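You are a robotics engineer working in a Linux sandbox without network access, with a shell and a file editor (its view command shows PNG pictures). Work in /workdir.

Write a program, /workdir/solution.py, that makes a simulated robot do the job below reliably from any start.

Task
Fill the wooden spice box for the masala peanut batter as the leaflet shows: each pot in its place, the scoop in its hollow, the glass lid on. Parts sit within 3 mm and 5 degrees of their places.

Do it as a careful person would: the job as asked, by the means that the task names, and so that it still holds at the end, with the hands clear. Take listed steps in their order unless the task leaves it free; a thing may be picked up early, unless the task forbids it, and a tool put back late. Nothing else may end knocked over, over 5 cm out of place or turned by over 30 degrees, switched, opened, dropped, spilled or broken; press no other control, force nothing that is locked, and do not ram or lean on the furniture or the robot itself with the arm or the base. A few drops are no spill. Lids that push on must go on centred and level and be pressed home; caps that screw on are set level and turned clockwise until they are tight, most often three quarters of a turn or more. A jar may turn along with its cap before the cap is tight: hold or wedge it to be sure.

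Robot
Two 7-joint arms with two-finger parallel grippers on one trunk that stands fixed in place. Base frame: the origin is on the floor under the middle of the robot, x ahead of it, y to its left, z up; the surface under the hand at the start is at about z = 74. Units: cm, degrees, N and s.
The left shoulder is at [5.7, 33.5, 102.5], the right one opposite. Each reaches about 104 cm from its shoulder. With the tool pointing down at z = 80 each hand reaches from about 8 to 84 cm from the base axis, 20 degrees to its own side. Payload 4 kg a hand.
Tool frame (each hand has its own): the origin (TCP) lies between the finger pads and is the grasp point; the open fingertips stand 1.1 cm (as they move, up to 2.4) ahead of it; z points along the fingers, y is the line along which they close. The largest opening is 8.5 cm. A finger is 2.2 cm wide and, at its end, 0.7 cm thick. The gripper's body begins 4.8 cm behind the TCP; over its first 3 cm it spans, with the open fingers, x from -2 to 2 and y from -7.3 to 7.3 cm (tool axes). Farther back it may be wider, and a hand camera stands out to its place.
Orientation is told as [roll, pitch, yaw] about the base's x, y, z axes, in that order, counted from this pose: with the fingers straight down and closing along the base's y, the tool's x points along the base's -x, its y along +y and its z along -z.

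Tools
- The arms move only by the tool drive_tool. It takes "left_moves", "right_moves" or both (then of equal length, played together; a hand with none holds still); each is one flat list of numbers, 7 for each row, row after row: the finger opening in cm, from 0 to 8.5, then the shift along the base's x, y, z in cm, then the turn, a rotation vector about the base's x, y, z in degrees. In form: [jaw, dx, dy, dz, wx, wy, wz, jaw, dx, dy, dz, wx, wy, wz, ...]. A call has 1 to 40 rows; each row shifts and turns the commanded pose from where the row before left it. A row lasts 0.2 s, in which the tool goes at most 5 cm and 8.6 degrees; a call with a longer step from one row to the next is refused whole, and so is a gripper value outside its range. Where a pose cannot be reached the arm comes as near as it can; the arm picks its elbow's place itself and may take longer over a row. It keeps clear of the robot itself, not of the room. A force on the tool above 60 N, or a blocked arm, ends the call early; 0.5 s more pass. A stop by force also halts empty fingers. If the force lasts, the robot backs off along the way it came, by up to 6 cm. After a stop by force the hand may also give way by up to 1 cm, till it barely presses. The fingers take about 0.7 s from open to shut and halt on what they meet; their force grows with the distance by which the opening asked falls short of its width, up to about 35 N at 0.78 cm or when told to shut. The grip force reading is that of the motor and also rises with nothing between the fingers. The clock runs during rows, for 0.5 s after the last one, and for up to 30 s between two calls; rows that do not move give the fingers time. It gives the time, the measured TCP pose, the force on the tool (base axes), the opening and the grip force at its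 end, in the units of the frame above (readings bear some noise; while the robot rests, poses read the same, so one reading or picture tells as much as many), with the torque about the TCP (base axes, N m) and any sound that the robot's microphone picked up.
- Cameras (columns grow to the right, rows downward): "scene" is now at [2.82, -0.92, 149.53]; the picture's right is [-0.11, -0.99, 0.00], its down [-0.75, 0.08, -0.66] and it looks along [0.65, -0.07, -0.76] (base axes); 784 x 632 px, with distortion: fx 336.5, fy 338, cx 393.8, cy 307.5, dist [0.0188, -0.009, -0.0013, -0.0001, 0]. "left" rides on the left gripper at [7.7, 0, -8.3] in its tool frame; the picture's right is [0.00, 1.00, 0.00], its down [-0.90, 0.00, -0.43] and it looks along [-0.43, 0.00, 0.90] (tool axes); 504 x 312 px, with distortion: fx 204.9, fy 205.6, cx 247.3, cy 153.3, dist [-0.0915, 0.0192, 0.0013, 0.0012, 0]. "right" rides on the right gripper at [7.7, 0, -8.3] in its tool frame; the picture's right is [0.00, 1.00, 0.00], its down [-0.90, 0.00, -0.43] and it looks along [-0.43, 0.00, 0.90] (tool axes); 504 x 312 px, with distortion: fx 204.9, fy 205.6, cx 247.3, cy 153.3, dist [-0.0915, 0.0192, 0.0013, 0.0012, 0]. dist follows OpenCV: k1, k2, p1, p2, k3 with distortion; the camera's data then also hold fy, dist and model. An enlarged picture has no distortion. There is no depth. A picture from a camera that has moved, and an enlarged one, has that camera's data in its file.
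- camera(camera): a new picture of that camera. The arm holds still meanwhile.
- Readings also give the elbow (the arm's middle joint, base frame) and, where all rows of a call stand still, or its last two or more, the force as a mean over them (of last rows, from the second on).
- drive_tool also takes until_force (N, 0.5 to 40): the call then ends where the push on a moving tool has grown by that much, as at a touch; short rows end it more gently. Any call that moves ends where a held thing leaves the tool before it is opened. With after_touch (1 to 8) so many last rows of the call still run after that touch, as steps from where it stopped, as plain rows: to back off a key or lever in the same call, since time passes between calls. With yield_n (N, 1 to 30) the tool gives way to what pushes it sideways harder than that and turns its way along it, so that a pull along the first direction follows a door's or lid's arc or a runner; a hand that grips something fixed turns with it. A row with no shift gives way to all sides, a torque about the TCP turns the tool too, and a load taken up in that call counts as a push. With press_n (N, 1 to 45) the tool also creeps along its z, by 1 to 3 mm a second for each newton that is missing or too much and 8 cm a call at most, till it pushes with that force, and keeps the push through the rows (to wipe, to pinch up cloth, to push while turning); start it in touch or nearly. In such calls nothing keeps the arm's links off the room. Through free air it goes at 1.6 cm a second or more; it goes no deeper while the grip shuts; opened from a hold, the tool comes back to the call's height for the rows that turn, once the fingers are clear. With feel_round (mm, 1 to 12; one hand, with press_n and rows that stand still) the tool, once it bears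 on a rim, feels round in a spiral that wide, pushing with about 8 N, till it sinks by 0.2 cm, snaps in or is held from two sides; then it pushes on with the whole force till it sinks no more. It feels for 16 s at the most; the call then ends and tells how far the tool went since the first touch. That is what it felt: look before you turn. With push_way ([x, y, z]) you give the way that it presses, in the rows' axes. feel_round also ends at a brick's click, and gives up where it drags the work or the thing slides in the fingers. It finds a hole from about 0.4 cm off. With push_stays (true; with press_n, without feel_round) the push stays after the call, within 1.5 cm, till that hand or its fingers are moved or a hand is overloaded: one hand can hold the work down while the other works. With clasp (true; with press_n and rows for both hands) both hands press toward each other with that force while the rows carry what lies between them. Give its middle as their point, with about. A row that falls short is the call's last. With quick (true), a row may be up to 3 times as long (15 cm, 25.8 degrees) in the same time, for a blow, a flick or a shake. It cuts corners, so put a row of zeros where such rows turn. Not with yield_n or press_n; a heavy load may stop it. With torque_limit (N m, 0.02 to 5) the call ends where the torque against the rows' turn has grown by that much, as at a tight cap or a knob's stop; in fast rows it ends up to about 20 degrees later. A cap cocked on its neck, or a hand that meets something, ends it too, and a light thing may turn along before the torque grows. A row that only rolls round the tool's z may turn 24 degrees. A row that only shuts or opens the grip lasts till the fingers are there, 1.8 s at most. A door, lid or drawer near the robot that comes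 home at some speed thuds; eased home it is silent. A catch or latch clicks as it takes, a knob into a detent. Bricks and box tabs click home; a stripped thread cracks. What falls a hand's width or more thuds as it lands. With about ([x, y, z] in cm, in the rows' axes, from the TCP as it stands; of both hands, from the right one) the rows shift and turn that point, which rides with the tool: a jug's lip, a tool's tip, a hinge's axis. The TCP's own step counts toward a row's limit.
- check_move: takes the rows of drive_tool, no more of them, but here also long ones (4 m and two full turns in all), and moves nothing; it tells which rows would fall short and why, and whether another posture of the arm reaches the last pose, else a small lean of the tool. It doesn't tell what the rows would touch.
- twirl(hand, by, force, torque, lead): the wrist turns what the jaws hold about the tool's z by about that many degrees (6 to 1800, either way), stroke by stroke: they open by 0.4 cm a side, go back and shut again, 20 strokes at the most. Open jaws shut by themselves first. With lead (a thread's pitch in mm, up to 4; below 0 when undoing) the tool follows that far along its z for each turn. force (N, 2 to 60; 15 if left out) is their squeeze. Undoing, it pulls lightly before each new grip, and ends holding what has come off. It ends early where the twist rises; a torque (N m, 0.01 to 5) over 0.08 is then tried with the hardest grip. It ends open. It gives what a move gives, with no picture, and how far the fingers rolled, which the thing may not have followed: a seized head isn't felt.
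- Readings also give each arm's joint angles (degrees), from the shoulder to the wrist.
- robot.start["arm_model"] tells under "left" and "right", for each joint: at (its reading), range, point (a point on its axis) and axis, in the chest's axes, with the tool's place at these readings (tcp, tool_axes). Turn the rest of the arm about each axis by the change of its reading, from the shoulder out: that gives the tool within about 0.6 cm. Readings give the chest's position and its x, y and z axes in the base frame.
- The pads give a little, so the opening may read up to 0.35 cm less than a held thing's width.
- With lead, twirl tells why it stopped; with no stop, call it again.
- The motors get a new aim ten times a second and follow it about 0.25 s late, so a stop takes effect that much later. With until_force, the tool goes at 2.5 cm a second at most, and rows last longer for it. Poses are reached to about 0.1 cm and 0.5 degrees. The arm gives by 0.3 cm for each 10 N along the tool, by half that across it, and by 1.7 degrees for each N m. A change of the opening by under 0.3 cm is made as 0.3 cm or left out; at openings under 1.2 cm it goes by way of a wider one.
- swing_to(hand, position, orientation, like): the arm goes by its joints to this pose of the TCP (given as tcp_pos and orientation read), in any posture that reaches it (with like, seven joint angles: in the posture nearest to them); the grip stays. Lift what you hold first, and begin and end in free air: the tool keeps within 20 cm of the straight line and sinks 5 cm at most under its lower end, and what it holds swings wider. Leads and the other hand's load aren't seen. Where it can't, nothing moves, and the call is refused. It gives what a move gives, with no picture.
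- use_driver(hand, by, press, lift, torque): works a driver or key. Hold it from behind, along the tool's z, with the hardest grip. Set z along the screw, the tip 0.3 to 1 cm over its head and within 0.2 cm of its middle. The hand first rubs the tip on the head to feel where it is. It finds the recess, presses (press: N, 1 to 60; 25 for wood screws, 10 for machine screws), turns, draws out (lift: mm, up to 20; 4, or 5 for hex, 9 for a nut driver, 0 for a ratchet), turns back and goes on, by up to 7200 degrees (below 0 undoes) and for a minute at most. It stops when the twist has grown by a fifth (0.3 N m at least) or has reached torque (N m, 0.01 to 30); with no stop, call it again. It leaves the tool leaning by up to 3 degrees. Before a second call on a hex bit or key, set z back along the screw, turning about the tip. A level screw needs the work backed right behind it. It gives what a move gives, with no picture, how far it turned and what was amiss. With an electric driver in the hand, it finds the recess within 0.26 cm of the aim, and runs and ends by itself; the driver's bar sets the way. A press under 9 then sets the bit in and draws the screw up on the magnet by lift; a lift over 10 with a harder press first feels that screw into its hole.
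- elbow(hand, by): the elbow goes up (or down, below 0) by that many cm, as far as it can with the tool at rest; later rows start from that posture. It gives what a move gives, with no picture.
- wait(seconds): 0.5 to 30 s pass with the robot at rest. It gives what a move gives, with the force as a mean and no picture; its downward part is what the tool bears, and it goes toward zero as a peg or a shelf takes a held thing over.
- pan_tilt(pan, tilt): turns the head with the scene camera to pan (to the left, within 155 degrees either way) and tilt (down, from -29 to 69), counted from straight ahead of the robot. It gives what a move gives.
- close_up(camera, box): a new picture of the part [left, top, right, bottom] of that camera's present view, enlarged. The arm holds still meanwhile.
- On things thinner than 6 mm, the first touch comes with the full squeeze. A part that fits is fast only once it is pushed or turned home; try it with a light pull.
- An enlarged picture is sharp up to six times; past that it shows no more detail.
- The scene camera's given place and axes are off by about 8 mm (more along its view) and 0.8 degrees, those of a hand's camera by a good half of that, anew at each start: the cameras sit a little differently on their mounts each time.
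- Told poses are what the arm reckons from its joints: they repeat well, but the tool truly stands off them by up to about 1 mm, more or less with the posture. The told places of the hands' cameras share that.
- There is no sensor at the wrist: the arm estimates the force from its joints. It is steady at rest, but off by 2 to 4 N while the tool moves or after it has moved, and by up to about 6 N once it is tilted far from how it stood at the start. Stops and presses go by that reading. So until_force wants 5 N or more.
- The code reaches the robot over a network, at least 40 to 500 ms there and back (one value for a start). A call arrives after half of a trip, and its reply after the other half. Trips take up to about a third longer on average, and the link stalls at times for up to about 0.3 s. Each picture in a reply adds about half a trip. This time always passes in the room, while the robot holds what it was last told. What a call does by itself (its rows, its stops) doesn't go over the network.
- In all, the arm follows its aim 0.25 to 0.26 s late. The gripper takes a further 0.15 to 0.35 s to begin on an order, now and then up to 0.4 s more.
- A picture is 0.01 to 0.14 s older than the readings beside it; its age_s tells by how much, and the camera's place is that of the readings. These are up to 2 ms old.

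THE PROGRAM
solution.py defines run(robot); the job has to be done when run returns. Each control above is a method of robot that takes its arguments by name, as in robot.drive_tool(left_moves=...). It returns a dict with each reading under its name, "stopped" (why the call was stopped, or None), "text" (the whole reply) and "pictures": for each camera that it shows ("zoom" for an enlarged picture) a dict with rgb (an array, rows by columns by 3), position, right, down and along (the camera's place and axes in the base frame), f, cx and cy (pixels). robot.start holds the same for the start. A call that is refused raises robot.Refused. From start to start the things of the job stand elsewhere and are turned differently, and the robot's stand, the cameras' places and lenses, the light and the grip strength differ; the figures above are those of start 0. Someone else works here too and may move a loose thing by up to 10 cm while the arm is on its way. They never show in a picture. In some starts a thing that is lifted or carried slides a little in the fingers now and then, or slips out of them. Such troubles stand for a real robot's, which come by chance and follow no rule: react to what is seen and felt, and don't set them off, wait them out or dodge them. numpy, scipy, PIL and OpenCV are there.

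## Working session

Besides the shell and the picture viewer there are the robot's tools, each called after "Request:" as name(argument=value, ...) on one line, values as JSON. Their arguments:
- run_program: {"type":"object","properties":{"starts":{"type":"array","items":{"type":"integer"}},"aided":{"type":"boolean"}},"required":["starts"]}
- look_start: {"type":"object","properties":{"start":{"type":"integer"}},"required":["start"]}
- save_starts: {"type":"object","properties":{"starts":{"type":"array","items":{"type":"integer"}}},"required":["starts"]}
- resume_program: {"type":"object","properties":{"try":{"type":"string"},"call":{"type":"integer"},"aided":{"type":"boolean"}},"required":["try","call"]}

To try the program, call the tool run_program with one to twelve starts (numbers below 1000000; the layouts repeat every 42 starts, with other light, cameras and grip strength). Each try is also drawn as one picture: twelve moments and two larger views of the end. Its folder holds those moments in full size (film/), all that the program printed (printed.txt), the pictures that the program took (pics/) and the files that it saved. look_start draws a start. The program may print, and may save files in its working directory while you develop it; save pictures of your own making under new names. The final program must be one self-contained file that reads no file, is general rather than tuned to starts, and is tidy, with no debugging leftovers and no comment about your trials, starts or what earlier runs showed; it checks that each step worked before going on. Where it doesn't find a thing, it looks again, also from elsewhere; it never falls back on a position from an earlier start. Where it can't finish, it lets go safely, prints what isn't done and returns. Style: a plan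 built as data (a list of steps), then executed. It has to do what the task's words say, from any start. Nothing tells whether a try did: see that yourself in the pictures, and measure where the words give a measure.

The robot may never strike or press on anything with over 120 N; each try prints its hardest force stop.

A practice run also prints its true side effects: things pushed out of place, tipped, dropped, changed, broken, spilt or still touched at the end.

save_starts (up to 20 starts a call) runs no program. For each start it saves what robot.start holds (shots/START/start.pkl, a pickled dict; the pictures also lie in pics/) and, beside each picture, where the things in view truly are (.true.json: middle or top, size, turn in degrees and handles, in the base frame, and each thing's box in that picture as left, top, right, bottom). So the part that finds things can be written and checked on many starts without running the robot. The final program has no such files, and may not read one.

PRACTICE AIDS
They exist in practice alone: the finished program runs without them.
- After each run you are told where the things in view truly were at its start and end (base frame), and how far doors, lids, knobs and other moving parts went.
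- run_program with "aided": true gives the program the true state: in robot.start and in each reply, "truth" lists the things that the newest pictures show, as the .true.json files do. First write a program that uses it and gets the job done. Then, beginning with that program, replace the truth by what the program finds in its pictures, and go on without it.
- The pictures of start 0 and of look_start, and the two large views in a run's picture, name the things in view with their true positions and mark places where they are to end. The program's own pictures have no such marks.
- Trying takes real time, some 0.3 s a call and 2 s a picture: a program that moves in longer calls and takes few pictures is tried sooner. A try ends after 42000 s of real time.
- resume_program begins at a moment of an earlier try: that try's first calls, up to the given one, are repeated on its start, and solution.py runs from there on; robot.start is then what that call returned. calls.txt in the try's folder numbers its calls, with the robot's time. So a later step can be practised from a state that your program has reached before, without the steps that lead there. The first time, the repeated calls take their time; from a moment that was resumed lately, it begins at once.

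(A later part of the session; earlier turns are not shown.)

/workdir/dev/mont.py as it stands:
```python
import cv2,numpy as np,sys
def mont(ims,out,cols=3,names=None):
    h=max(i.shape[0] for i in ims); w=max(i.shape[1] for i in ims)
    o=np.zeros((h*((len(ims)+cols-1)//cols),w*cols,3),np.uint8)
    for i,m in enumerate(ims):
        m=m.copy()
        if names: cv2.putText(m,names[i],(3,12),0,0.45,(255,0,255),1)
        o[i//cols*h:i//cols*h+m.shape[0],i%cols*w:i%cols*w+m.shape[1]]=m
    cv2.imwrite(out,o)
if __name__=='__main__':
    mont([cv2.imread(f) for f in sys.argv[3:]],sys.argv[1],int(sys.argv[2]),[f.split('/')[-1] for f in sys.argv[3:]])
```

```bash
cd /workdir/dev; cat src/60_arm.py src/70_grasp.py
```

```text
# ---------------------------------------------------------------- the arms and the head

CAMERA_AT, CAMERA_ALONG = np.array([7.7, 0, -8.3]), np.array([-0.43, 0, 0.903])
TOOL_AT_ZERO = np.diag([-1.0, 1.0, -1.0])
ELBOW_UP = [-30, 10, 0, 100, 0, 65, 0]
TRAVEL_Z = 87.0


class Trouble(Exception):
    """A part of a step did not work."""


def enlarged(robot, camera, pixels, size):
    """A close-up that holds the given pixels."""
    low, high = pixels.min(0), pixels.max(0)
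    half = size / 2 * np.clip(((high - low) / size).max(), 0.15, 1.0)
    middle = np.clip((low + high) / 2, half, size - half)
    box = np.concatenate([middle - half, middle + half]).round().astype(int).tolist()
    return robot.close_up(camera=camera, box=box)["pictures"]["zoom"]


class Head:
    """The scene camera."""

    def __init__(self, robot):
        self.robot, self.mount = robot, np.eye(4)
        self.lens = View(robot.start["pictures"]["scene"])
        self.gain = white_balance(robot.start["pictures"]["scene"])

    def shift(self, by):
        """From now on, place everything that is seen that much farther."""
        self.mount = inverse(self.lens.told) @ frame(by) @ self.lens.told @ self.mount

    def sweep(self):
        """Close-ups of the table, each with the stretch of y that it shows well."""
        strips = []
        for y in range(-56, 57, 28):
            pixels = self.lens.project(CORNERS * (21, 27, 3) + (67, y, TABLE_Z + 3))
            view = View(enlarged(self.robot, "scene", pixels, self.lens.size), self.mount, self.gain)
            strips.append((view, (y - 18 if y > -56 else TABLE_Y[0], y + 18 if y < 56 else TABLE_Y[1])))
        return strips


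class Arm:
    """One arm. pose is what it last read, aim what it was last commanded as far as that is known."""

    def __init__(self, robot, side):
        self.robot, self.side, self.reading = robot, side, robot.start
        self.sign = 1 if side == "left" else -1
        model = robot.start["arm_model"][side]
        chest = frame(robot.start["chest position"], np.array(robot.start["chest axes"]).T)
        shoulder, elbow, wrist = (np.array(model["point"][i]) for i in (1, 3, 5))
        self.shoulder = apply(chest, shoulder)
        self.links = [np.linalg.norm(v) for v in (elbow - shoulder, wrist - elbow, model["tcp"] - wrist)]
        self.rest = frame((42, 54 * self.sign, 104), tool_axes(25 * self.sign, 5))
        self.lens = View(robot.start["pictures"][side])
        self.gain = white_balance(robot.start["pictures"][side])
        self.camera = inverse(self.pose) @ self.lens.told
        self.mount = np.eye(4)
        self.aim, self.jaw = self.pose, 8.5
        self.side_offsets = []

    @property
    def pose(self):
        turn = Rotation.from_euler("xyz", self.reading[self.side + "_orientation"], degrees=True)
        return frame(self.reading[self.side + "_tcp_pos"], turn.as_matrix() @ TOOL_AT_ZERO)

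    @property
    def width(self):
        return self.reading[self.side + "_gripper_width"]

    def grips(self, width):
        """Whether the fingers are shut on something that wide."""
        return abs(self.width - width) < 0.4 and self.width > self.jaw + 0.4

    def strain(self, pose):
        """How awkward a pose is with the elbow up: 0 is easy, 1 or more is out of bounds."""
        upper, fore, hand = self.links
        span = pose[:3, 3] - hand * pose[:3, 2] - self.shoulder
        length = np.linalg.norm(span)
        if not 30 < length < upper + fore - 0.5:
            return 9.0
        line, level = span / length, unit(np.cross((0, 0, 1), span))
        foot = (upper ** 2 - fore ** 2 + length ** 2) / (2 * length)
        forearm = unit(span - foot * line - np.sqrt(upper ** 2 - foot ** 2) * np.cross(line, level))
        hinge = unit(np.cross(forearm, pose[:3, 2]))
        bend, twist, spin = np.degrees(np.arccos(np.clip(
            [forearm @ pose[:3, 2], hinge @ level, -hinge @ pose[:3, 1]], -1, 1)))
        return max(0.0, 1 - (upper + fore - 1.5 - length) / 5, 1 - (bend - 14) / 20, 1 - (110 - bend) / 20,
                   1 - (115 - twist) / 45, 1 - (155 - spin) / 50)

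    def bearing(self, point):
        way = point - self.shoulder
        return np.degrees(np.arctan2(way[1], way[0]))

    def state_of(self, pose):
        """Place and angles, with the heading counted so that the wrist never turns through its stop."""
        angles, ahead = tool_angles(pose), self.bearing(pose[:3, 3])
        angles[0] = ahead + wrap(angles[0] - ahead)
        return np.concatenate([pose[:3, 3], angles])

    def path(self, poses, stride, turn, start=None, eased=True):
        """Poses a row apart that lead through the given ones."""
        path, state = [], self.state_of(self.aim if start is None else start)
        for goal in map(self.state_of, poses):
            change = goal - state
            rows = max(np.linalg.norm(change[:3]) / stride, np.linalg.norm(change[3:]) / turn, 0.01)
            rates = np.ones(int(np.ceil(rows)))
            if eased and rows > 1:
                rates = np.concatenate([[0.4], rates, [0.4]])
            for share in np.cumsum(rates) / rates.sum():
                between = state + share * change
                path.append(frame(between[:3], tool_axes(*between[3:])))
            state = goal
        return path

    def moves(self, path):
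        rows = [[self.jaw, *(b[:3, 3] - a[:3, 3]),
                 *Rotation.from_matrix(b[:3, :3] @ a[:3, :3].T).as_rotvec(degrees=True)]
                for a, b in zip([self.aim] + path, path)]
        return {self.side + "_moves": [round(float(number), 5) for row in rows for number in row]}

    def drive(self, path, **options):
        """Follow the path a row for each pose; returns why that was stopped, or None."""
        for first in range(0, len(path), 40):
            part = path[first:first + 40]
            self.reading = self.robot.drive_tool(**self.moves(part), **options)
            if self.reading["stopped"]:
                self.aim = self.pose
                return self.reading["stopped"]
            left = inverse(part[-1]) @ self.pose
            six = np.concatenate([left[:3, 3], Rotation.from_matrix(left[:3, :3]).as_rotvec(degrees=True)])
            # Small leftovers are mostly the joints' play, which differs from move to move.
            small = np.linalg.norm(six[:3]) < 0.35 and np.linalg.norm(six[3:]) < 1.3
            self.aim = part[-1] @ nudge(six * (0.3 if small else 1))
        return None

    def move(self, *poses, stride=4.0):
        """Go through free air."""
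        stopped = self.drive(self.path(poses, stride, 7.0) + [poses[-1]])
        if stopped or apart(self.pose, poses[-1]) > 0.8:
            raise Trouble(f"the {self.side} arm did not get where it was sent ({stopped})")

    def feel(self, pose, stride=0.45):
        """Go on to the pose until something is touched; says whether it was."""
        return bool(self.drive(self.path([pose], stride, 3.0, eased=False), until_force=8.0))

    def press_down(self, force, **options):
        self.drive([self.aim] * 5, press_n=force, push_way=[0, 0, -1], **options)

    def set_jaw(self, jaw):
        self.jaw = float(np.clip(jaw, 0, 8.5))
        self.drive([self.aim] * 3)

    def rise(self, to=TRAVEL_Z):
        if self.pose[2, 3] < to - 0.5:
            self.drive(self.path([raised(self.aim, to - self.aim[2, 3])], 2.0, 7.0) + [raised(self.aim, to - self.aim[2, 3])])

    def can_follow(self, poses):
        reply = self.robot.check_move(**self.moves(self.path(poses, 60.0, 45.0, eased=False)))
        return "fall short" not in reply["text"]

    def go_to_rest(self):
        """Get out of the way of the other arm and of the scene camera."""
        if apart(self.pose, self.rest) < 1:
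            return
        self.rise()
        if self.pose[2, 3] < 95:
            way = self.pose[:2, 3] - self.shoulder[:2]
            nearer = self.shoulder[:2] + unit(way) * min(np.linalg.norm(way), 54)
            self.drive(self.path([frame((*nearer, 97), tool_axes(self.bearing(self.pose[:3, 3]), 10))], 4.0, 7.0))
        turn = Rotation.from_matrix(self.rest[:3, :3] @ TOOL_AT_ZERO).as_euler("xyz", degrees=True)
        try:
            self.reading = self.robot.swing_to(hand=self.side, position=self.rest[:3, 3].tolist(),
                                               orientation=turn.tolist(), like=ELBOW_UP)
            self.aim = self.pose
        except self.robot.Refused:
            self.drive(self.path([self.rest], 4.0, 7.0))

    def viewpoint(self, target, distance, turn=0.0, tilt=25.0):
        """An easy pose from which the camera sees the target from about that far and that side, and its cost."""
        ahead, options = self.bearing(target), []
        for less, lean, back in itertools.product((1, 0.8, 0.6), range(10, 46, 5), range(-4, 15, 2)):
            axes = tool_axes(ahead + turn * less, lean)
            seen = target - back * upright(yaw=ahead)[:3, 0]
            pose = frame(seen - axes @ (CAMERA_AT + distance * CAMERA_ALONG), axes)
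            options.append((2 * self.strain(pose) ** 2 + 2 * (1 - less) + abs(lean - tilt) / 30 + abs(back - 3) / 12, pose))
        return min(options, key=lambda option: option[0])

    def look(self, around=None):
        """A picture from the hand camera, enlarged on the given points if there are any."""
        if around is None:
            picture = self.robot.camera(camera=self.side)["pictures"][self.side]
        else:
            pixels = self.lens.project(around, self.pose @ self.camera @ self.mount)
            picture = enlarged(self.robot, self.side, pixels, self.lens.size)
        return View(picture, self.mount, self.gain, gripper_blocks(self.pose, self.width))


# ---------------------------------------------------------------- choosing a grasp

# width: what the fingers close on; jaws: openings to come in with, the best first;
# turns: the turns about z that leave the part as it was; hover: how far over its grasp the hand looks;
# depth: how deep it goes into its place; play: how far it may shift and turn in the fingers.
Kind = namedtuple("Kind", "width jaws turns hover depth play")
KINDS = {
    "pot": Kind(2 * POT_HALF, (7.2, 6.6, 6.1, 5.6), (0, 90, 180, 270), 7.0, BOX_TOP - CELL_FLOOR,
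                (0.3, 0.2, 0.5, 0.2, 1.2, 0.7)),
    "scoop": Kind(1.15, (3.8, 3.0, 2.2), (0,), 8.5, BOX_TOP - HOLLOW_FLOOR, (0.3, 0.2, 0.1, 0.5, 1.5, 3)),
    "lid": Kind(2 * KNOB_RADIUS, (5.5, 4.0), (0, 180), 7.0, BOX_TOP - LEDGE, LOOSE),
}
CARRY_Z = TABLE_Z + 8.3
# part is the part's pose, hold the tool's pose in that frame, turn the part's turn in its place.
Grasp = namedtuple("Grasp", "cost arm part hold jaw turn")


def holds(kind):
    """The tool poses, in the part's frame, at which it can be held."""
    headings, tilts, lowest, middle = {
        "pot": ((0,), range(0, 51, 5), POT_HEIGHT - 2.05, (0, 0, POT_HEIGHT - 0.8)),
        "scoop": ((0, 180), range(0, 36, 5), 0.7, (-0.4, 0, 1.2)),
        "lid": (range(0, 180, 15), range(5, 36, 5), LID_RIM + 0.3, (0, 0, KNOB_TOP - 0.6)),
    }[kind]
    for heading, tilt in itertools.product(headings, tilts):
        axes = tool_axes(heading, tilt)
        tip_height = lowest + 1.1 * abs(axes[2, 0])
        to_tip = (tip_height - middle[2]) / axes[2, 2]
        yield frame(middle + (to_tip - fingertip(KINDS[kind].width)) * axes[:, 2], axes)


def carried(part):
    """The part's pose at the height at which it passes over everything else."""
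    return raised(part, CARRY_Z - part[2, 3])


def route(kind, hold, part, goal):
    """The tool's poses from over the part to its goal."""
    return [raised(part @ hold, KINDS[kind].hover), part @ hold, carried(part) @ hold,
            carried(goal) @ hold, goal @ hold]


def best_jaw(kind, tool, others):
    """The opening that leaves the most room on both sides of the fingers, and that room."""
    others = [b for b in others if np.linalg.norm(b.pose[:3, 3] - tool[:3, 3]) < 16 + b.half.max()]
    choices = []
    for jaw in KINDS[kind].jaws:
        room = min(gap(apply(tool, gripper_points(jaw)), others), (jaw - KINDS[kind].width) / 2)
        choices.append((round(room, 1), jaw))
    return max(choices)


def grasps(arms, kind, pose, goal, others):
    """The ways in which one arm can take the part from its pose to the goal, the easiest first."""
    found = []
    for side, hold in itertools.product(KINDS[kind].turns, holds(kind)):
        part, room = pose @ upright(yaw=side), None
        for arm in arms:
            taking = max(map(arm.strain, route(kind, hold, part, goal)[:3]))
            for turn in KINDS[kind].turns if taking < 1 else ():
                poses = route(kind, hold, part, goal @ upright(yaw=turn))
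                putting = max(map(arm.strain, poses[3:]))
                if putting >= 1:
                    continue
                between = max(map(arm.strain, arm.path(poses[3:4], 12, 35, poses[2], eased=False)))
                room, jaw = best_jaw(kind, part @ hold, others) if room is None else (room, jaw)
                if between < 1.3 and room >= 0.1:
                    swing = abs(arm.state_of(poses[3])[3] - arm.state_of(poses[2])[3])
                    cost = (taking ** 2 + putting ** 2 + 0.5 * between ** 2 + 2.5 * max(0, 0.9 - room) ** 2
                            + ((tool_angles(hold)[1] - 18) / 40) ** 2 + swing / 900)
                    found.append(Grasp(cost, arm, part, hold, jaw, turn))
    return sorted(found, key=lambda grasp: grasp.cost)
```

```bash
cd /workdir/dev; cat src/80_job.py; cat tail.py; cat lib.py ed.py
```

```text
# ---------------------------------------------------------------- knowing where things are

NAMES = ["box"] + [step.name for step in PLAN]
LOOSE_Z = TABLE_Z + TRAY_FLOOR / 2


class Table:
    """What is known of the things, and the ways to find out more."""

    def __init__(self, robot):
        self.head = Head(robot)
        self.arms = [Arm(robot, "left"), Arm(robot, "right")]
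        self.loose = {}
        self.seated = {}
        self.mistakes = []

    @property
    def box(self):
        return self.loose["box"]

    def blocks(self, but=None):
        seated = {name: self.box @ pose for name, pose in self.seated.items() if "box" in self.loose and but != "box"}
        return blocks_of({**self.loose, **seated}, but)

    def outline(self, name):
        return assembly({"box": np.eye(4), **self.seated}) if name == "box" else outline_of(name)

    def clear_for(self, arm=None):
        """Send the arms to rest, but for the given one."""
        for other in self.arms:
            if other is not arm:
                other.go_to_rest()

    def spot(self, names, strips):
        """Take the best match for each of the things from the pictures."""
        for name in names:
            z = TABLE_Z if name == "box" else LOOSE_Z
            found = [one for view, ys in strips for one in search(view, name, self.outline(name), (TABLE_X, ys), z)
                     if not any(other == name and apart(one.pose, pose) < 3 for other, pose in self.mistakes)]
            if found:
                self.loose[name] = max(found, key=lambda one: one.score).pose

    def find(self, name):
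        """Look for a thing that is missing: with the scene camera, then from the hands."""
        self.clear_for()
        self.spot([other for other in NAMES if other not in self.loose and other not in self.seated], self.head.sweep())
        for arm, y, x in itertools.product(self.arms, (0, 28, 56), (58, 76)):
            if name in self.loose:
                return
            self.clear_for(arm)
            arm.move(arm.viewpoint(np.array([x, y * arm.sign, TABLE_Z]), 32)[1])
            self.spot([name], [(arm.look(), TABLE_Y)])
        if name not in self.loose:
            raise Trouble(f"the {name} is nowhere to be seen")

    def observe(self, view, name):
        """Measure a thing and its neighbours in a hand camera's picture; says whether it was there."""
        last = self.loose[name]
        heights = [last[2, 3], LOOSE_Z, TABLE_Z + BOX_TOP]
        pose = locate(view, name, self.outline(name), last, 14, heights, self.blocks(but=name) if name != "lid" else ())
        if pose is None:
            return False
        self.loose[name] = pose
        for other, near in self.loose.items():
            if other not in (name, "box", "lid") and apart(near, pose) < 14:
                near = locate(view, other, outline_of(other), near, 5, [near[2, 3]], self.blocks(but=other))
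                self.loose[other] = self.loose[other] if near is None else near
        return True

    def inspect(self, name):
        """Bring a hand camera over a thing to measure it, and forget the place if it isn't there."""
        middle = apply(self.loose[name], (0, 0, 3))
        for turn in (0, 50, -50):
            (_, pose), arm = min(((arm.viewpoint(middle, 28, turn), arm) for arm in self.arms), key=lambda o: o[0][0])
            self.clear_for(arm)
            arm.jaw = 8.5
            arm.move(pose)
            if self.observe(arm.look(), name):
                return
        self.mistakes.append((name, self.loose.pop(name)))
        raise Trouble(f"the {name} is not where it seemed to be")

    def calibrate(self, arm):
        """Find how the hand camera sits on its mount from three pictures of the box."""
        self.clear_for(arm)
        views = []
        for turn, tilt in ((-55, 35), (0, 25), (55, 35)):
            arm.move(arm.viewpoint(apply(self.box, (0, 0, BOX_TOP)), 27, turn, tilt)[1])
            views.append(arm.look())
        area = [(middle - 20, middle + 20) for middle in self.box[:2, 3]]
        for sighting in search(views[1], "box", box_outline, area, TABLE_Z)[:1]:
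            found = fit(views, box_outline, sighting.pose, (3, 3, 0.05, 0.002, 0.002, 20),
                        (0.9, 0.6, 0.4, 0.25, 0.12), mount_freedom=(0.4,) * 6)
            if found.support > 0.72:
                arm.mount, self.loose["box"] = arm.mount @ found.mount, levelled(found.pose)
                return
        self.loose.pop("box")
        raise Trouble(f"the {arm.side} camera could not be checked on the box")

    def survey(self):
        """Find everything, and make the three cameras agree."""
        if "box" not in self.loose:
            self.find("box")
        rough = self.box
        for arm in self.arms:
            self.calibrate(arm)
        error = (self.box - rough)[:3, 3] * (1, 1, 0)
        if np.linalg.norm(error) < 3:
            self.head.shift(error)
            self.loose.update({name: frame(error) @ pose for name, pose in self.loose.items() if name != "box"})

    def free_places(self, radius):
        """Places on the table or a tray with nothing within the radius."""
        self.clear_for()
        views = [view for view, _ in self.head.sweep()]
        taken = self.blocks() + (part_blocks("box", self.loose["lid"]) if "lid" in self.loose else [])
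        places = []
        for tone, z, rim in (("table", TABLE_Z, 0.0), ("tray", TABLE_Z + TRAY_FLOOR, 1.2)):
            spots = grid((44, 90), (-60, 60), 0.5, z)
            alike = np.max([view.sample(view.project(spots), view.tone(tone)) * view.inside(view.project(spots))
                            for view in views], 0)
            bare = np.pad(cv2.medianBlur(alike, 3) > 0.3, 1).astype(np.uint8)
            room = cv2.distanceTransform(bare, cv2.DIST_L2, 5)[1:-1, 1:-1] * 0.5 - rim
            for _ in range(10):
                best = np.unravel_index(room.argmax(), room.shape)
                spare = min(room[best], gap(spots[best][None], taken)) - radius
                if spare > 0:
                    places.append((spots[best], spare))
                room[np.linalg.norm(spots - spots[best], axis=2) < 5] = 0
        return places


# ---------------------------------------------------------------- moving the parts

class Job:
    """Carries out the plan's steps."""

    def __init__(self, robot):
        self.table = Table(robot)
        self.troubles = (Trouble, robot.Refused)
        self.grasp = None
        self.failed = []

    def options(self, name, goal):
        """The grasps that lead to the goal; those like one that failed count as harder."""
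        table = self.table
        found = grasps(table.arms, kind_of(name), table.loose[name], goal, table.blocks(but=name))
        found = [one._replace(cost=one.cost + 0.5 * sum(
            turn_between(one.part @ one.hold, tool) < 25 for tool in self.failed)) for one in found]
        return sorted(found, key=lambda one: one.cost)

    def reach_for(self, name, goal):
        """Hover over the part until there is a grasp that suits what the hand's camera shows."""
        kind, looked = kind_of(name), None
        for _ in range(5):
            options = self.options(name, goal)
            routes = [route(kind, one.hold, one.part, goal @ upright(yaw=one.turn)) for one in options[:40]]
            at_hand = [one.arm is looked and one.cost < options[0].cost + 0.4 and apart(poses[0], looked.pose) < 4.5
                       and turn_between(poses[0], looked.pose) < 20 for one, poses in zip(options, routes)]
            ranked = sorted(zip(at_hand, options, routes), key=lambda choice: not choice[0])
            choice = next((choice for choice in ranked[:12] if choice[1].arm.can_follow(choice[2])), None)
            if choice is None:
                return None
            ready, grasp, poses = choice
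            self.table.clear_for(grasp.arm)
            grasp.arm.jaw = grasp.jaw
            grasp.arm.move(poses[0])
            if ready:
                return grasp
            looked = grasp.arm
            if not self.table.observe(looked.look(), name):
                self.table.inspect(name)
        raise Trouble("no grasp suits it")

    def take(self, name, grasp):
        """Go down round the part, see that it is still there, grip it and lift it."""
        arm, kind, self.grasp = grasp.arm, KINDS[kind_of(name)], grasp
        touched = arm.feel(grasp.part @ grasp.hold)
        blocks = self.table.blocks(but=name) if name != "lid" else ()
        part = best_fit(arm.look(), name, outline_of(name), [grasp.part], LEVEL, blocks)
        if part is None or apart(part, grasp.part) > 1.0:
            raise Trouble("it is not between the fingers")
        if touched or apart(part, grasp.part) > 0.25:
            self.grasp = grasp = grasp._replace(part=levelled(part))
            if arm.feel(grasp.part @ grasp.hold) and apart(arm.pose, grasp.part @ grasp.hold) > 0.4:
                self.failed.append(arm.pose)
                raise Trouble("the fingers met something on the way down")
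        arm.set_jaw(kind.width - 1.0)
        if not arm.grips(kind.width):
            self.failed.append(arm.pose)
            raise Trouble("the fingers did not get it")
        arm.move(carried(grasp.part) @ grasp.hold, stride=2.0)
        self.check_grip(name)

    def check_grip(self, name):
        if not self.grasp.arm.grips(KINDS[kind_of(name)].width):
            raise Trouble("it slipped out of the fingers")

    def measure_hold(self, name, view):
        """See how the part sits in the fingers now."""
        arm, kind = self.grasp.arm, kind_of(name)
        guess = arm.pose @ inverse(self.grasp.hold)
        if kind != "lid":
            view = arm.look(apply(guess, (CORNERS + (0, 0, 1)) * {"pot": (3.4, 3.4, 2.5), "scoop": (6.5, 2.5, 1)}[kind]))
        fits = [fit([view], outline_of(name), guess, np.multiply(KINDS[kind].play, wide), reaches)
                for wide, reaches in ((1, (0.25, 0.12)), (2, (0.9, 0.5, 0.25, 0.12)))]
        found = fits[int(fits[1].support > fits[0].support + 0.1)]
        if found.support < 0.3:
            raise Trouble("it can't be made out in the fingers")
        hold = inverse(found.pose) @ arm.pose
        if kind == "pot":
            # The fingers centre every pot alike, so all the pots seen in this hand tell where that is.
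            arm.side_offsets.append(hold[1, 3])
            hold[1, 3] = np.median(arm.side_offsets)
        self.grasp = self.grasp._replace(hold=hold)

    def align(self, name, freedom):
        """Measure the held part and the box with the same camera."""
        table, arm = self.table, self.grasp.arm
        self.check_grip(name)
        view = arm.look()
        self.measure_hold(name, view)
        held = part_blocks(name, arm.pose @ inverse(self.grasp.hold))
        found = fit([view], table.outline("box"), table.box, freedom, (0.4, 0.25, 0.12), held)
        if found.support * found.count < 6:
            table.loose.pop("box")
            raise Trouble("the box is not where it was")
        table.loose["box"] = levelled(found.pose)

    def insert(self, step):
        """Bring the held part over its place and lower it until it is home."""
        arm, kind = self.grasp.arm, KINDS[step.kind]
        place = seat(step) @ upright(yaw=self.grasp.turn)

        def tool(height):
            return raised(self.table.box @ place @ self.grasp.hold, height)

        def short():
            return arm.pose[2, 3] - tool(0)[2, 3]

        high, low = CARRY_Z - (self.table.box @ place)[2, 3], kind.depth + 0.7
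        for _ in range(3):
            arm.move(tool(high), stride=3.0)
            self.align(step.name, (1, 1, 0.1, 0.1, 0.1, 3))
            arm.move(tool(high))
            if arm.feel(tool(low)) and short() > low + 0.5:
                continue
            self.align(step.name, (0.1, 0.1, 0.1, 0.1, 0.1, 0.5))
            arm.move(tool(low))
            arm.feel(tool(-0.6), stride=0.3)
            self.check_grip(step.name)
            if step.kind != "scoop" and short() > 0.4:
                arm.press_down(14, feel_round=4)
            if short() < 0.4:
                return
        raise Trouble("it does not go home")

    def release(self, name):
        arm, kind = self.grasp.arm, KINDS[kind_of(name)]
        arm.set_jaw(kind.width + 0.7)
        arm.rise(arm.pose[2, 3] + kind.hover)
        self.grasp = None

    def set_down(self, name, place):
        """Stand the held part at a free place."""
        arm, hold = self.grasp.arm, self.grasp.hold
        arm.rise((carried(arm.pose @ inverse(hold)) @ hold)[2, 3])
        arm.move(carried(place) @ hold, stride=3.0)
        arm.feel(raised(place @ hold, -0.8))
        self.table.loose[name] = levelled(arm.pose @ inverse(hold))
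        self.release(name)

    def relay(self, step):
        """No grasp leads to the part's place: first stand it, or a pot that hems it in, somewhere else."""
        table = self.table
        part = table.loose[step.name]
        if not grasps(table.arms, step.kind, part, part, table.blocks(but=step.name)):
            pots = [other for other in PLAN if other.kind == "pot" and other is not step and other.name in table.loose]
            step = min(pots, key=lambda other: apart(table.loose[other.name], part), default=step)
        radius, yaws = {"pot": (3.9, (0, 45)), "scoop": (5.9, range(0, 360, 45)), "lid": (17, (0,))}[step.kind]
        others, choices = table.blocks(but=step.name), []
        for (spot, spare), yaw in itertools.product(table.free_places(radius), yaws):
            place = upright(*spot, yaw)
            onward = grasps(table.arms, step.kind, place, table.box @ seat(step), others)
            there = onward and grasps(table.arms, step.kind, table.loose[step.name], place, others)
            if there:
                put = place @ upright(yaw=there[0].turn) @ there[0].hold
                room = min(best_jaw(step.kind, put, others)[0], spare)
                choices.append((there[0].cost + onward[0].cost + 3 * max(0, 1 - room), place))
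        for _, place in sorted(choices, key=lambda choice: choice[0])[:3]:
            grasp = self.reach_for(step.name, place)
            if grasp:
                self.take(step.name, grasp)
                return self.set_down(step.name, place @ upright(yaw=grasp.turn))
        raise Trouble("neither arm can bring it to its place")

    def is_home(self, step, arm):
        """Look whether the part sits in its place."""
        table, view = self.table, arm.look()
        found = fit([view], table.outline("box"), table.box, (0.3, 0.3, 0.1, 0.1, 0.1, 1), (0.4, 0.25, 0.12),
                    part_blocks(step.name, table.box @ seat(step)))
        place = (levelled(found.pose) if found.support * found.count >= 6 else table.box) @ seat(step)
        table.loose[step.name] = place
        freedom, shift = {"pot": (LEVEL, 0.7), "scoop": (FLAT, 0.24), "lid": (LOOSE, 0.4)}[step.kind]
        blocks = table.blocks(but=step.name) if step.kind != "lid" else ()
        pose = best_fit(view, step.name, outline_of(step.name), [place], freedom, blocks)
        return pose is not None and apart(pose, place) < shift and turn_between(pose, place) < 4

    def attempt(self, step):
        table = self.table
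        if "box" not in table.loose:
            table.find("box")
            table.inspect("box")
        if step.name not in table.loose:
            table.find(step.name)
        grasp = self.reach_for(step.name, table.box @ seat(step))
        if grasp is None:
            table.inspect(step.name)
            if not self.options(step.name, table.box @ seat(step)):
                self.relay(step)
            grasp = self.reach_for(step.name, table.box @ seat(step))
        if grasp is None:
            raise Trouble("no arm can take it")
        self.take(step.name, grasp)
        self.insert(step)
        self.release(step.name)
        grasp.arm.set_jaw(8.5)
        if not self.is_home(step, grasp.arm):
            raise Trouble("it does not look seated")
        del table.loose[step.name]
        table.seated[step.name] = seat(step)

    def let_go(self, name):
        """After a trouble: put back what is still held and get the fingers clear."""
        if self.grasp is None:
            return
        arm, kind = self.grasp.arm, KINDS[kind_of(name)]
        if arm.grips(kind.width):
            return self.set_down(name, self.grasp.part)
        arm.set_jaw(max(arm.jaw, min(self.grasp.jaw, kind.width + 0.7)))
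        arm.rise()
        self.grasp = None

    def carry_out(self, step):
        """Try a step until it has worked; says whether it has."""
        self.failed = []
        for _ in range(7):
            try:
                self.let_go(step.name)
                self.attempt(step)
                return True
            except self.troubles as trouble:
                print(f"{step.name}: {trouble}")
        return False

    def prepare(self):
        for _ in range(3):
            try:
                self.table.survey()
                return True
            except self.troubles as trouble:
                print(f"survey: {trouble}")
        return False


def run(robot):
    job, left = Job(robot), list(PLAN)
    if job.prepare():
        while left and job.carry_out(left[0]):
            left.pop(0)
    if left:
        job.let_go(left[0].name)
    job.table.clear_for()
    print("Not done: " + ", ".join(step.name for step in left) if left else "The spice box is filled and shut.")


# ---- development logging
LOG=[]; NOTES=[]
def _six(p): return np.round(np.concatenate([p[:3,3],Rotation.from_matrix(p[:3,:3]).as_rotvec(degrees=True)]),2).tolist()
def _where():
    import sys
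    f=sys._getframe(2); out=[]; name=None
    while f:
        n=f.f_code.co_name
        if n in('carry_out',): name=f.f_locals['step'].name
        if n not in('f','look','enlarged','drive','run','_run','carry_out','attempt','<listcomp>','<genexpr>','<module>','_fit') and len(out)<3 and f.f_globals is globals(): out.append(n)
        f=f.f_back
    return name,'<'.join(out)
class Rec:
    def __init__(s,robot): s.r=robot; s.start=robot.start; s.Refused=robot.Refused; s.truth={}; s.last=robot.start; s.n=0; s.job=None; s.note(robot.start,None,'start',{})
    def note(s,rep,name,tag,kw):
        for t in rep.get('truth',[]):
            n=t['name']; k=n.split()[0] if n.endswith('pot') else (n.replace(' ','_') if 'tray' in n else n.split()[-1])
            s.truth[k]=t
        if 'left_tcp_pos' in rep: s.last=rep
        for c,p in rep.get('pictures',{}).items():
            q=dict(p); q['rgb']=cv2.imencode('.png',p['rgb'])[1]
            side=kw.get('camera',c); side=None if side=='scene' else side
            e=dict(tag=tag,name=name,cam=c,pic=q,side=side,call=s.n,truth=dict(s.truth),reading={k:v for k,v in s.last.items() if k not in('pictures','truth','text','arm_model')},mount=np.eye(4))
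            if s.job:
                T=s.job.table; e.update(mount=T.arms[side=='right'].mount if side else T.head.mount,loose=dict(T.loose),seated=dict(T.seated),hold=s.job.grasp and s.job.grasp.hold)
            LOG.append(e); NOTES.append(f'{s.n} PIC {len(LOG)-1} {c} {name} {tag}')
    def __getattr__(s,n):
        def f(**kw):
            name,tag=_where(); s.n+=1
            try: rep=getattr(s.r,n)(**kw)
            except s.Refused as x: NOTES.append(f'{s.n} REFUSED {n} {x}'); raise
            s.note(rep,name,tag,kw)
            if n in('drive_tool','swing_to'):
                h=kw.get('hand') or ('left' if 'left_moves' in kw else 'right')
                extra=[l for l in rep['text'].split('\n') if not l.startswith(('clock','left_','right_','chest','head','stopped in')) and 'joints allow' not in l]
                NOTES.append(' '.join(map(str,(s.n,n[:5],h[0],len(kw.get(h+'_moves',[]))//7,tag,rep['clock'],rep[h+'_tcp_pos'],rep[h+'_orientation'],'w',rep[h+'_gripper_width'],rep[h+'_gripper_force'],'F',rep[h+'_force'],(rep['stopped'] or '')[:70],extra or ''))))
            elif n=='check_move' and 'fall short' in rep['text']: NOTES.append(f'{s.n} check {rep["text"][:200]}')
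            return rep
        return f
_plain_fit=fit
def fit(views,outline,pose,*a,**k):
    r=_plain_fit(views,outline,pose,*a,**k); name,tag=_where()
    NOTES.append(f'      fit {getattr(outline,"args",[getattr(outline,"__name__","")])[0]} {tag} {_six(r.pose)} d{_six(inverse(pose)@r.pose)} {r.support:.2f} {r.count}'); return r
_run=run; _print=print
def print(*a): NOTES.append('PRINT '+' '.join(map(str,a))); _print(*a)
def run(robot):
    import pickle,traceback,sys,time
    rec=Rec(robot); init=Job.__init__; t=time.process_time()
    def hook(self,r): init(self,r); rec.job=self
    Job.__init__=hook
    try: _run(rec)
    except Exception: print(traceback.format_exc())
    _print('calls',rec.n,'clock',rec.last['clock'],'cpu',round(time.process_time()-t),'spirals',sum('press_down' in n for n in NOTES))
    pickle.dump(LOG,open('log.pkl','wb')); open('notes.txt','w').write('\n'.join(NOTES))
import glob,sys,pickle,json,cv2,numpy as np
sys.path.insert(0,'/workdir/dev')
from mont import mont
for f in sorted(glob.glob('/workdir/dev/src/[1-8]*.py')): exec(compile(open(f).read(),f,'exec'))
def truth_pose(t):
    n=t['name']; yaw=t['yaw']+(90 if ('box' in n or 'lid' in n) else 0)
    return upright(t['centre'][0],t['centre'][1],t['foot_top_z'][0],yaw)
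def short(n):
    return n.split()[0] if n.endswith('pot') else (n.replace(' ','_') if 'tray' in n else n.split()[-1])
def start_of(s):
    d=pickle.load(open(f'/workdir/shots/{s}/start.pkl','rb')); T={}
    for c in ('scene','left','right'):
        for t in json.load(open(f'/workdir/shots/{s}/pics/000_{c}.true.json'))['things']: T[short(t['name'])]=truth_pose(t)
    return d,T
def draw_blocks(img,view,blocks,col=(0,255,0),k=1):
    for pose,half in blocks:
        P=apply(pose,CORNERS*half)
        for i,j in itertools.combinations(range(8),2):
            if np.abs(CORNERS[i]-CORNERS[j]).sum()==2:
                uv=(view.project(np.linspace(P[i],P[j],6))+.5)*k-.5
                cv2.polylines(img,[(uv*16).round().astype(np.int32)],False,col,1,cv2.LINE_AA,4)
def log_of(run):
    L=pickle.load(open(f'/workdir/runs/{run}/log.pkl','rb'))
    for e in L: e.setdefault('mount',None); e['mount']=np.eye(4) if e['mount'] is None else e['mount']
    G={}
    for e in L:
        if e['cam'] not in G and e['cam']!='zoom':
            p=dict(e['pic']); p['rgb']=cv2.imdecode(p['rgb'],1); G[e['cam']]=white_balance(p)
        e['gain']=G[e.get('side') or ('scene' if e['cam']=='zoom' else e['cam'])]
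    return L
def tool_of(e):
    r=e['reading']; h=e['side']
    return frame(r[h+'_tcp_pos'],Rotation.from_euler('xyz',r[h+'_orientation'],degrees=True).as_matrix()@np.diag([-1.,1,-1]))
def view_of(e):
    p=dict(e['pic']); p['rgb']=cv2.imdecode(p['rgb'],1)
    if e.get('side'): return View(p,e['mount'],e['gain'],gripper_blocks(tool_of(e),e['reading'][e['side']+'_gripper_width']))
    return View(p,e['mount'],e['gain'])
def bgr(v): return np.clip(v.rgb,0,255).astype(np.uint8)[...,::-1].copy()
def truths(e): return {k:truth_pose(t) for k,t in e['truth'].items()}

def draw_outline(img,view,outline,pose,col=(0,255,0),k=1):
    E=outline(apply(inverse(pose),view.eye))
    for a in E.ends:
        uv=(view.project(apply(pose,a))+.5)*k-.5
        cv2.polylines(img,[(uv*16).round().astype(np.int32)],False,col,1,cv2.LINE_AA,4)
def draw_matches(img,m,col=(255,0,255),k=1):
    for p in m.pixels: cv2.circle(img,tuple((((p+.5)*k-.5)*16).round().astype(int).tolist()),24,col,-1,cv2.LINE_AA,4)
def six(p): return np.concatenate([p[:3,3],Rotation.from_matrix(p[:3,:3]).as_rotvec(degrees=True)])
RUNS=['006_start8']+[f'007_start{s}' for s in (0,1,3,4,9,10)]
POTS=[s.name for s in PLAN[:9]]
np.set_printoptions(linewidth=200,suppress=True,precision=2)
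def sub(f,a,b):
    f='/workdir/dev/'+f
    s=open(f).read(); assert s.count(a)==1,(f,s.count(a),a); open(f,'w').write(s.replace(a,b))
```

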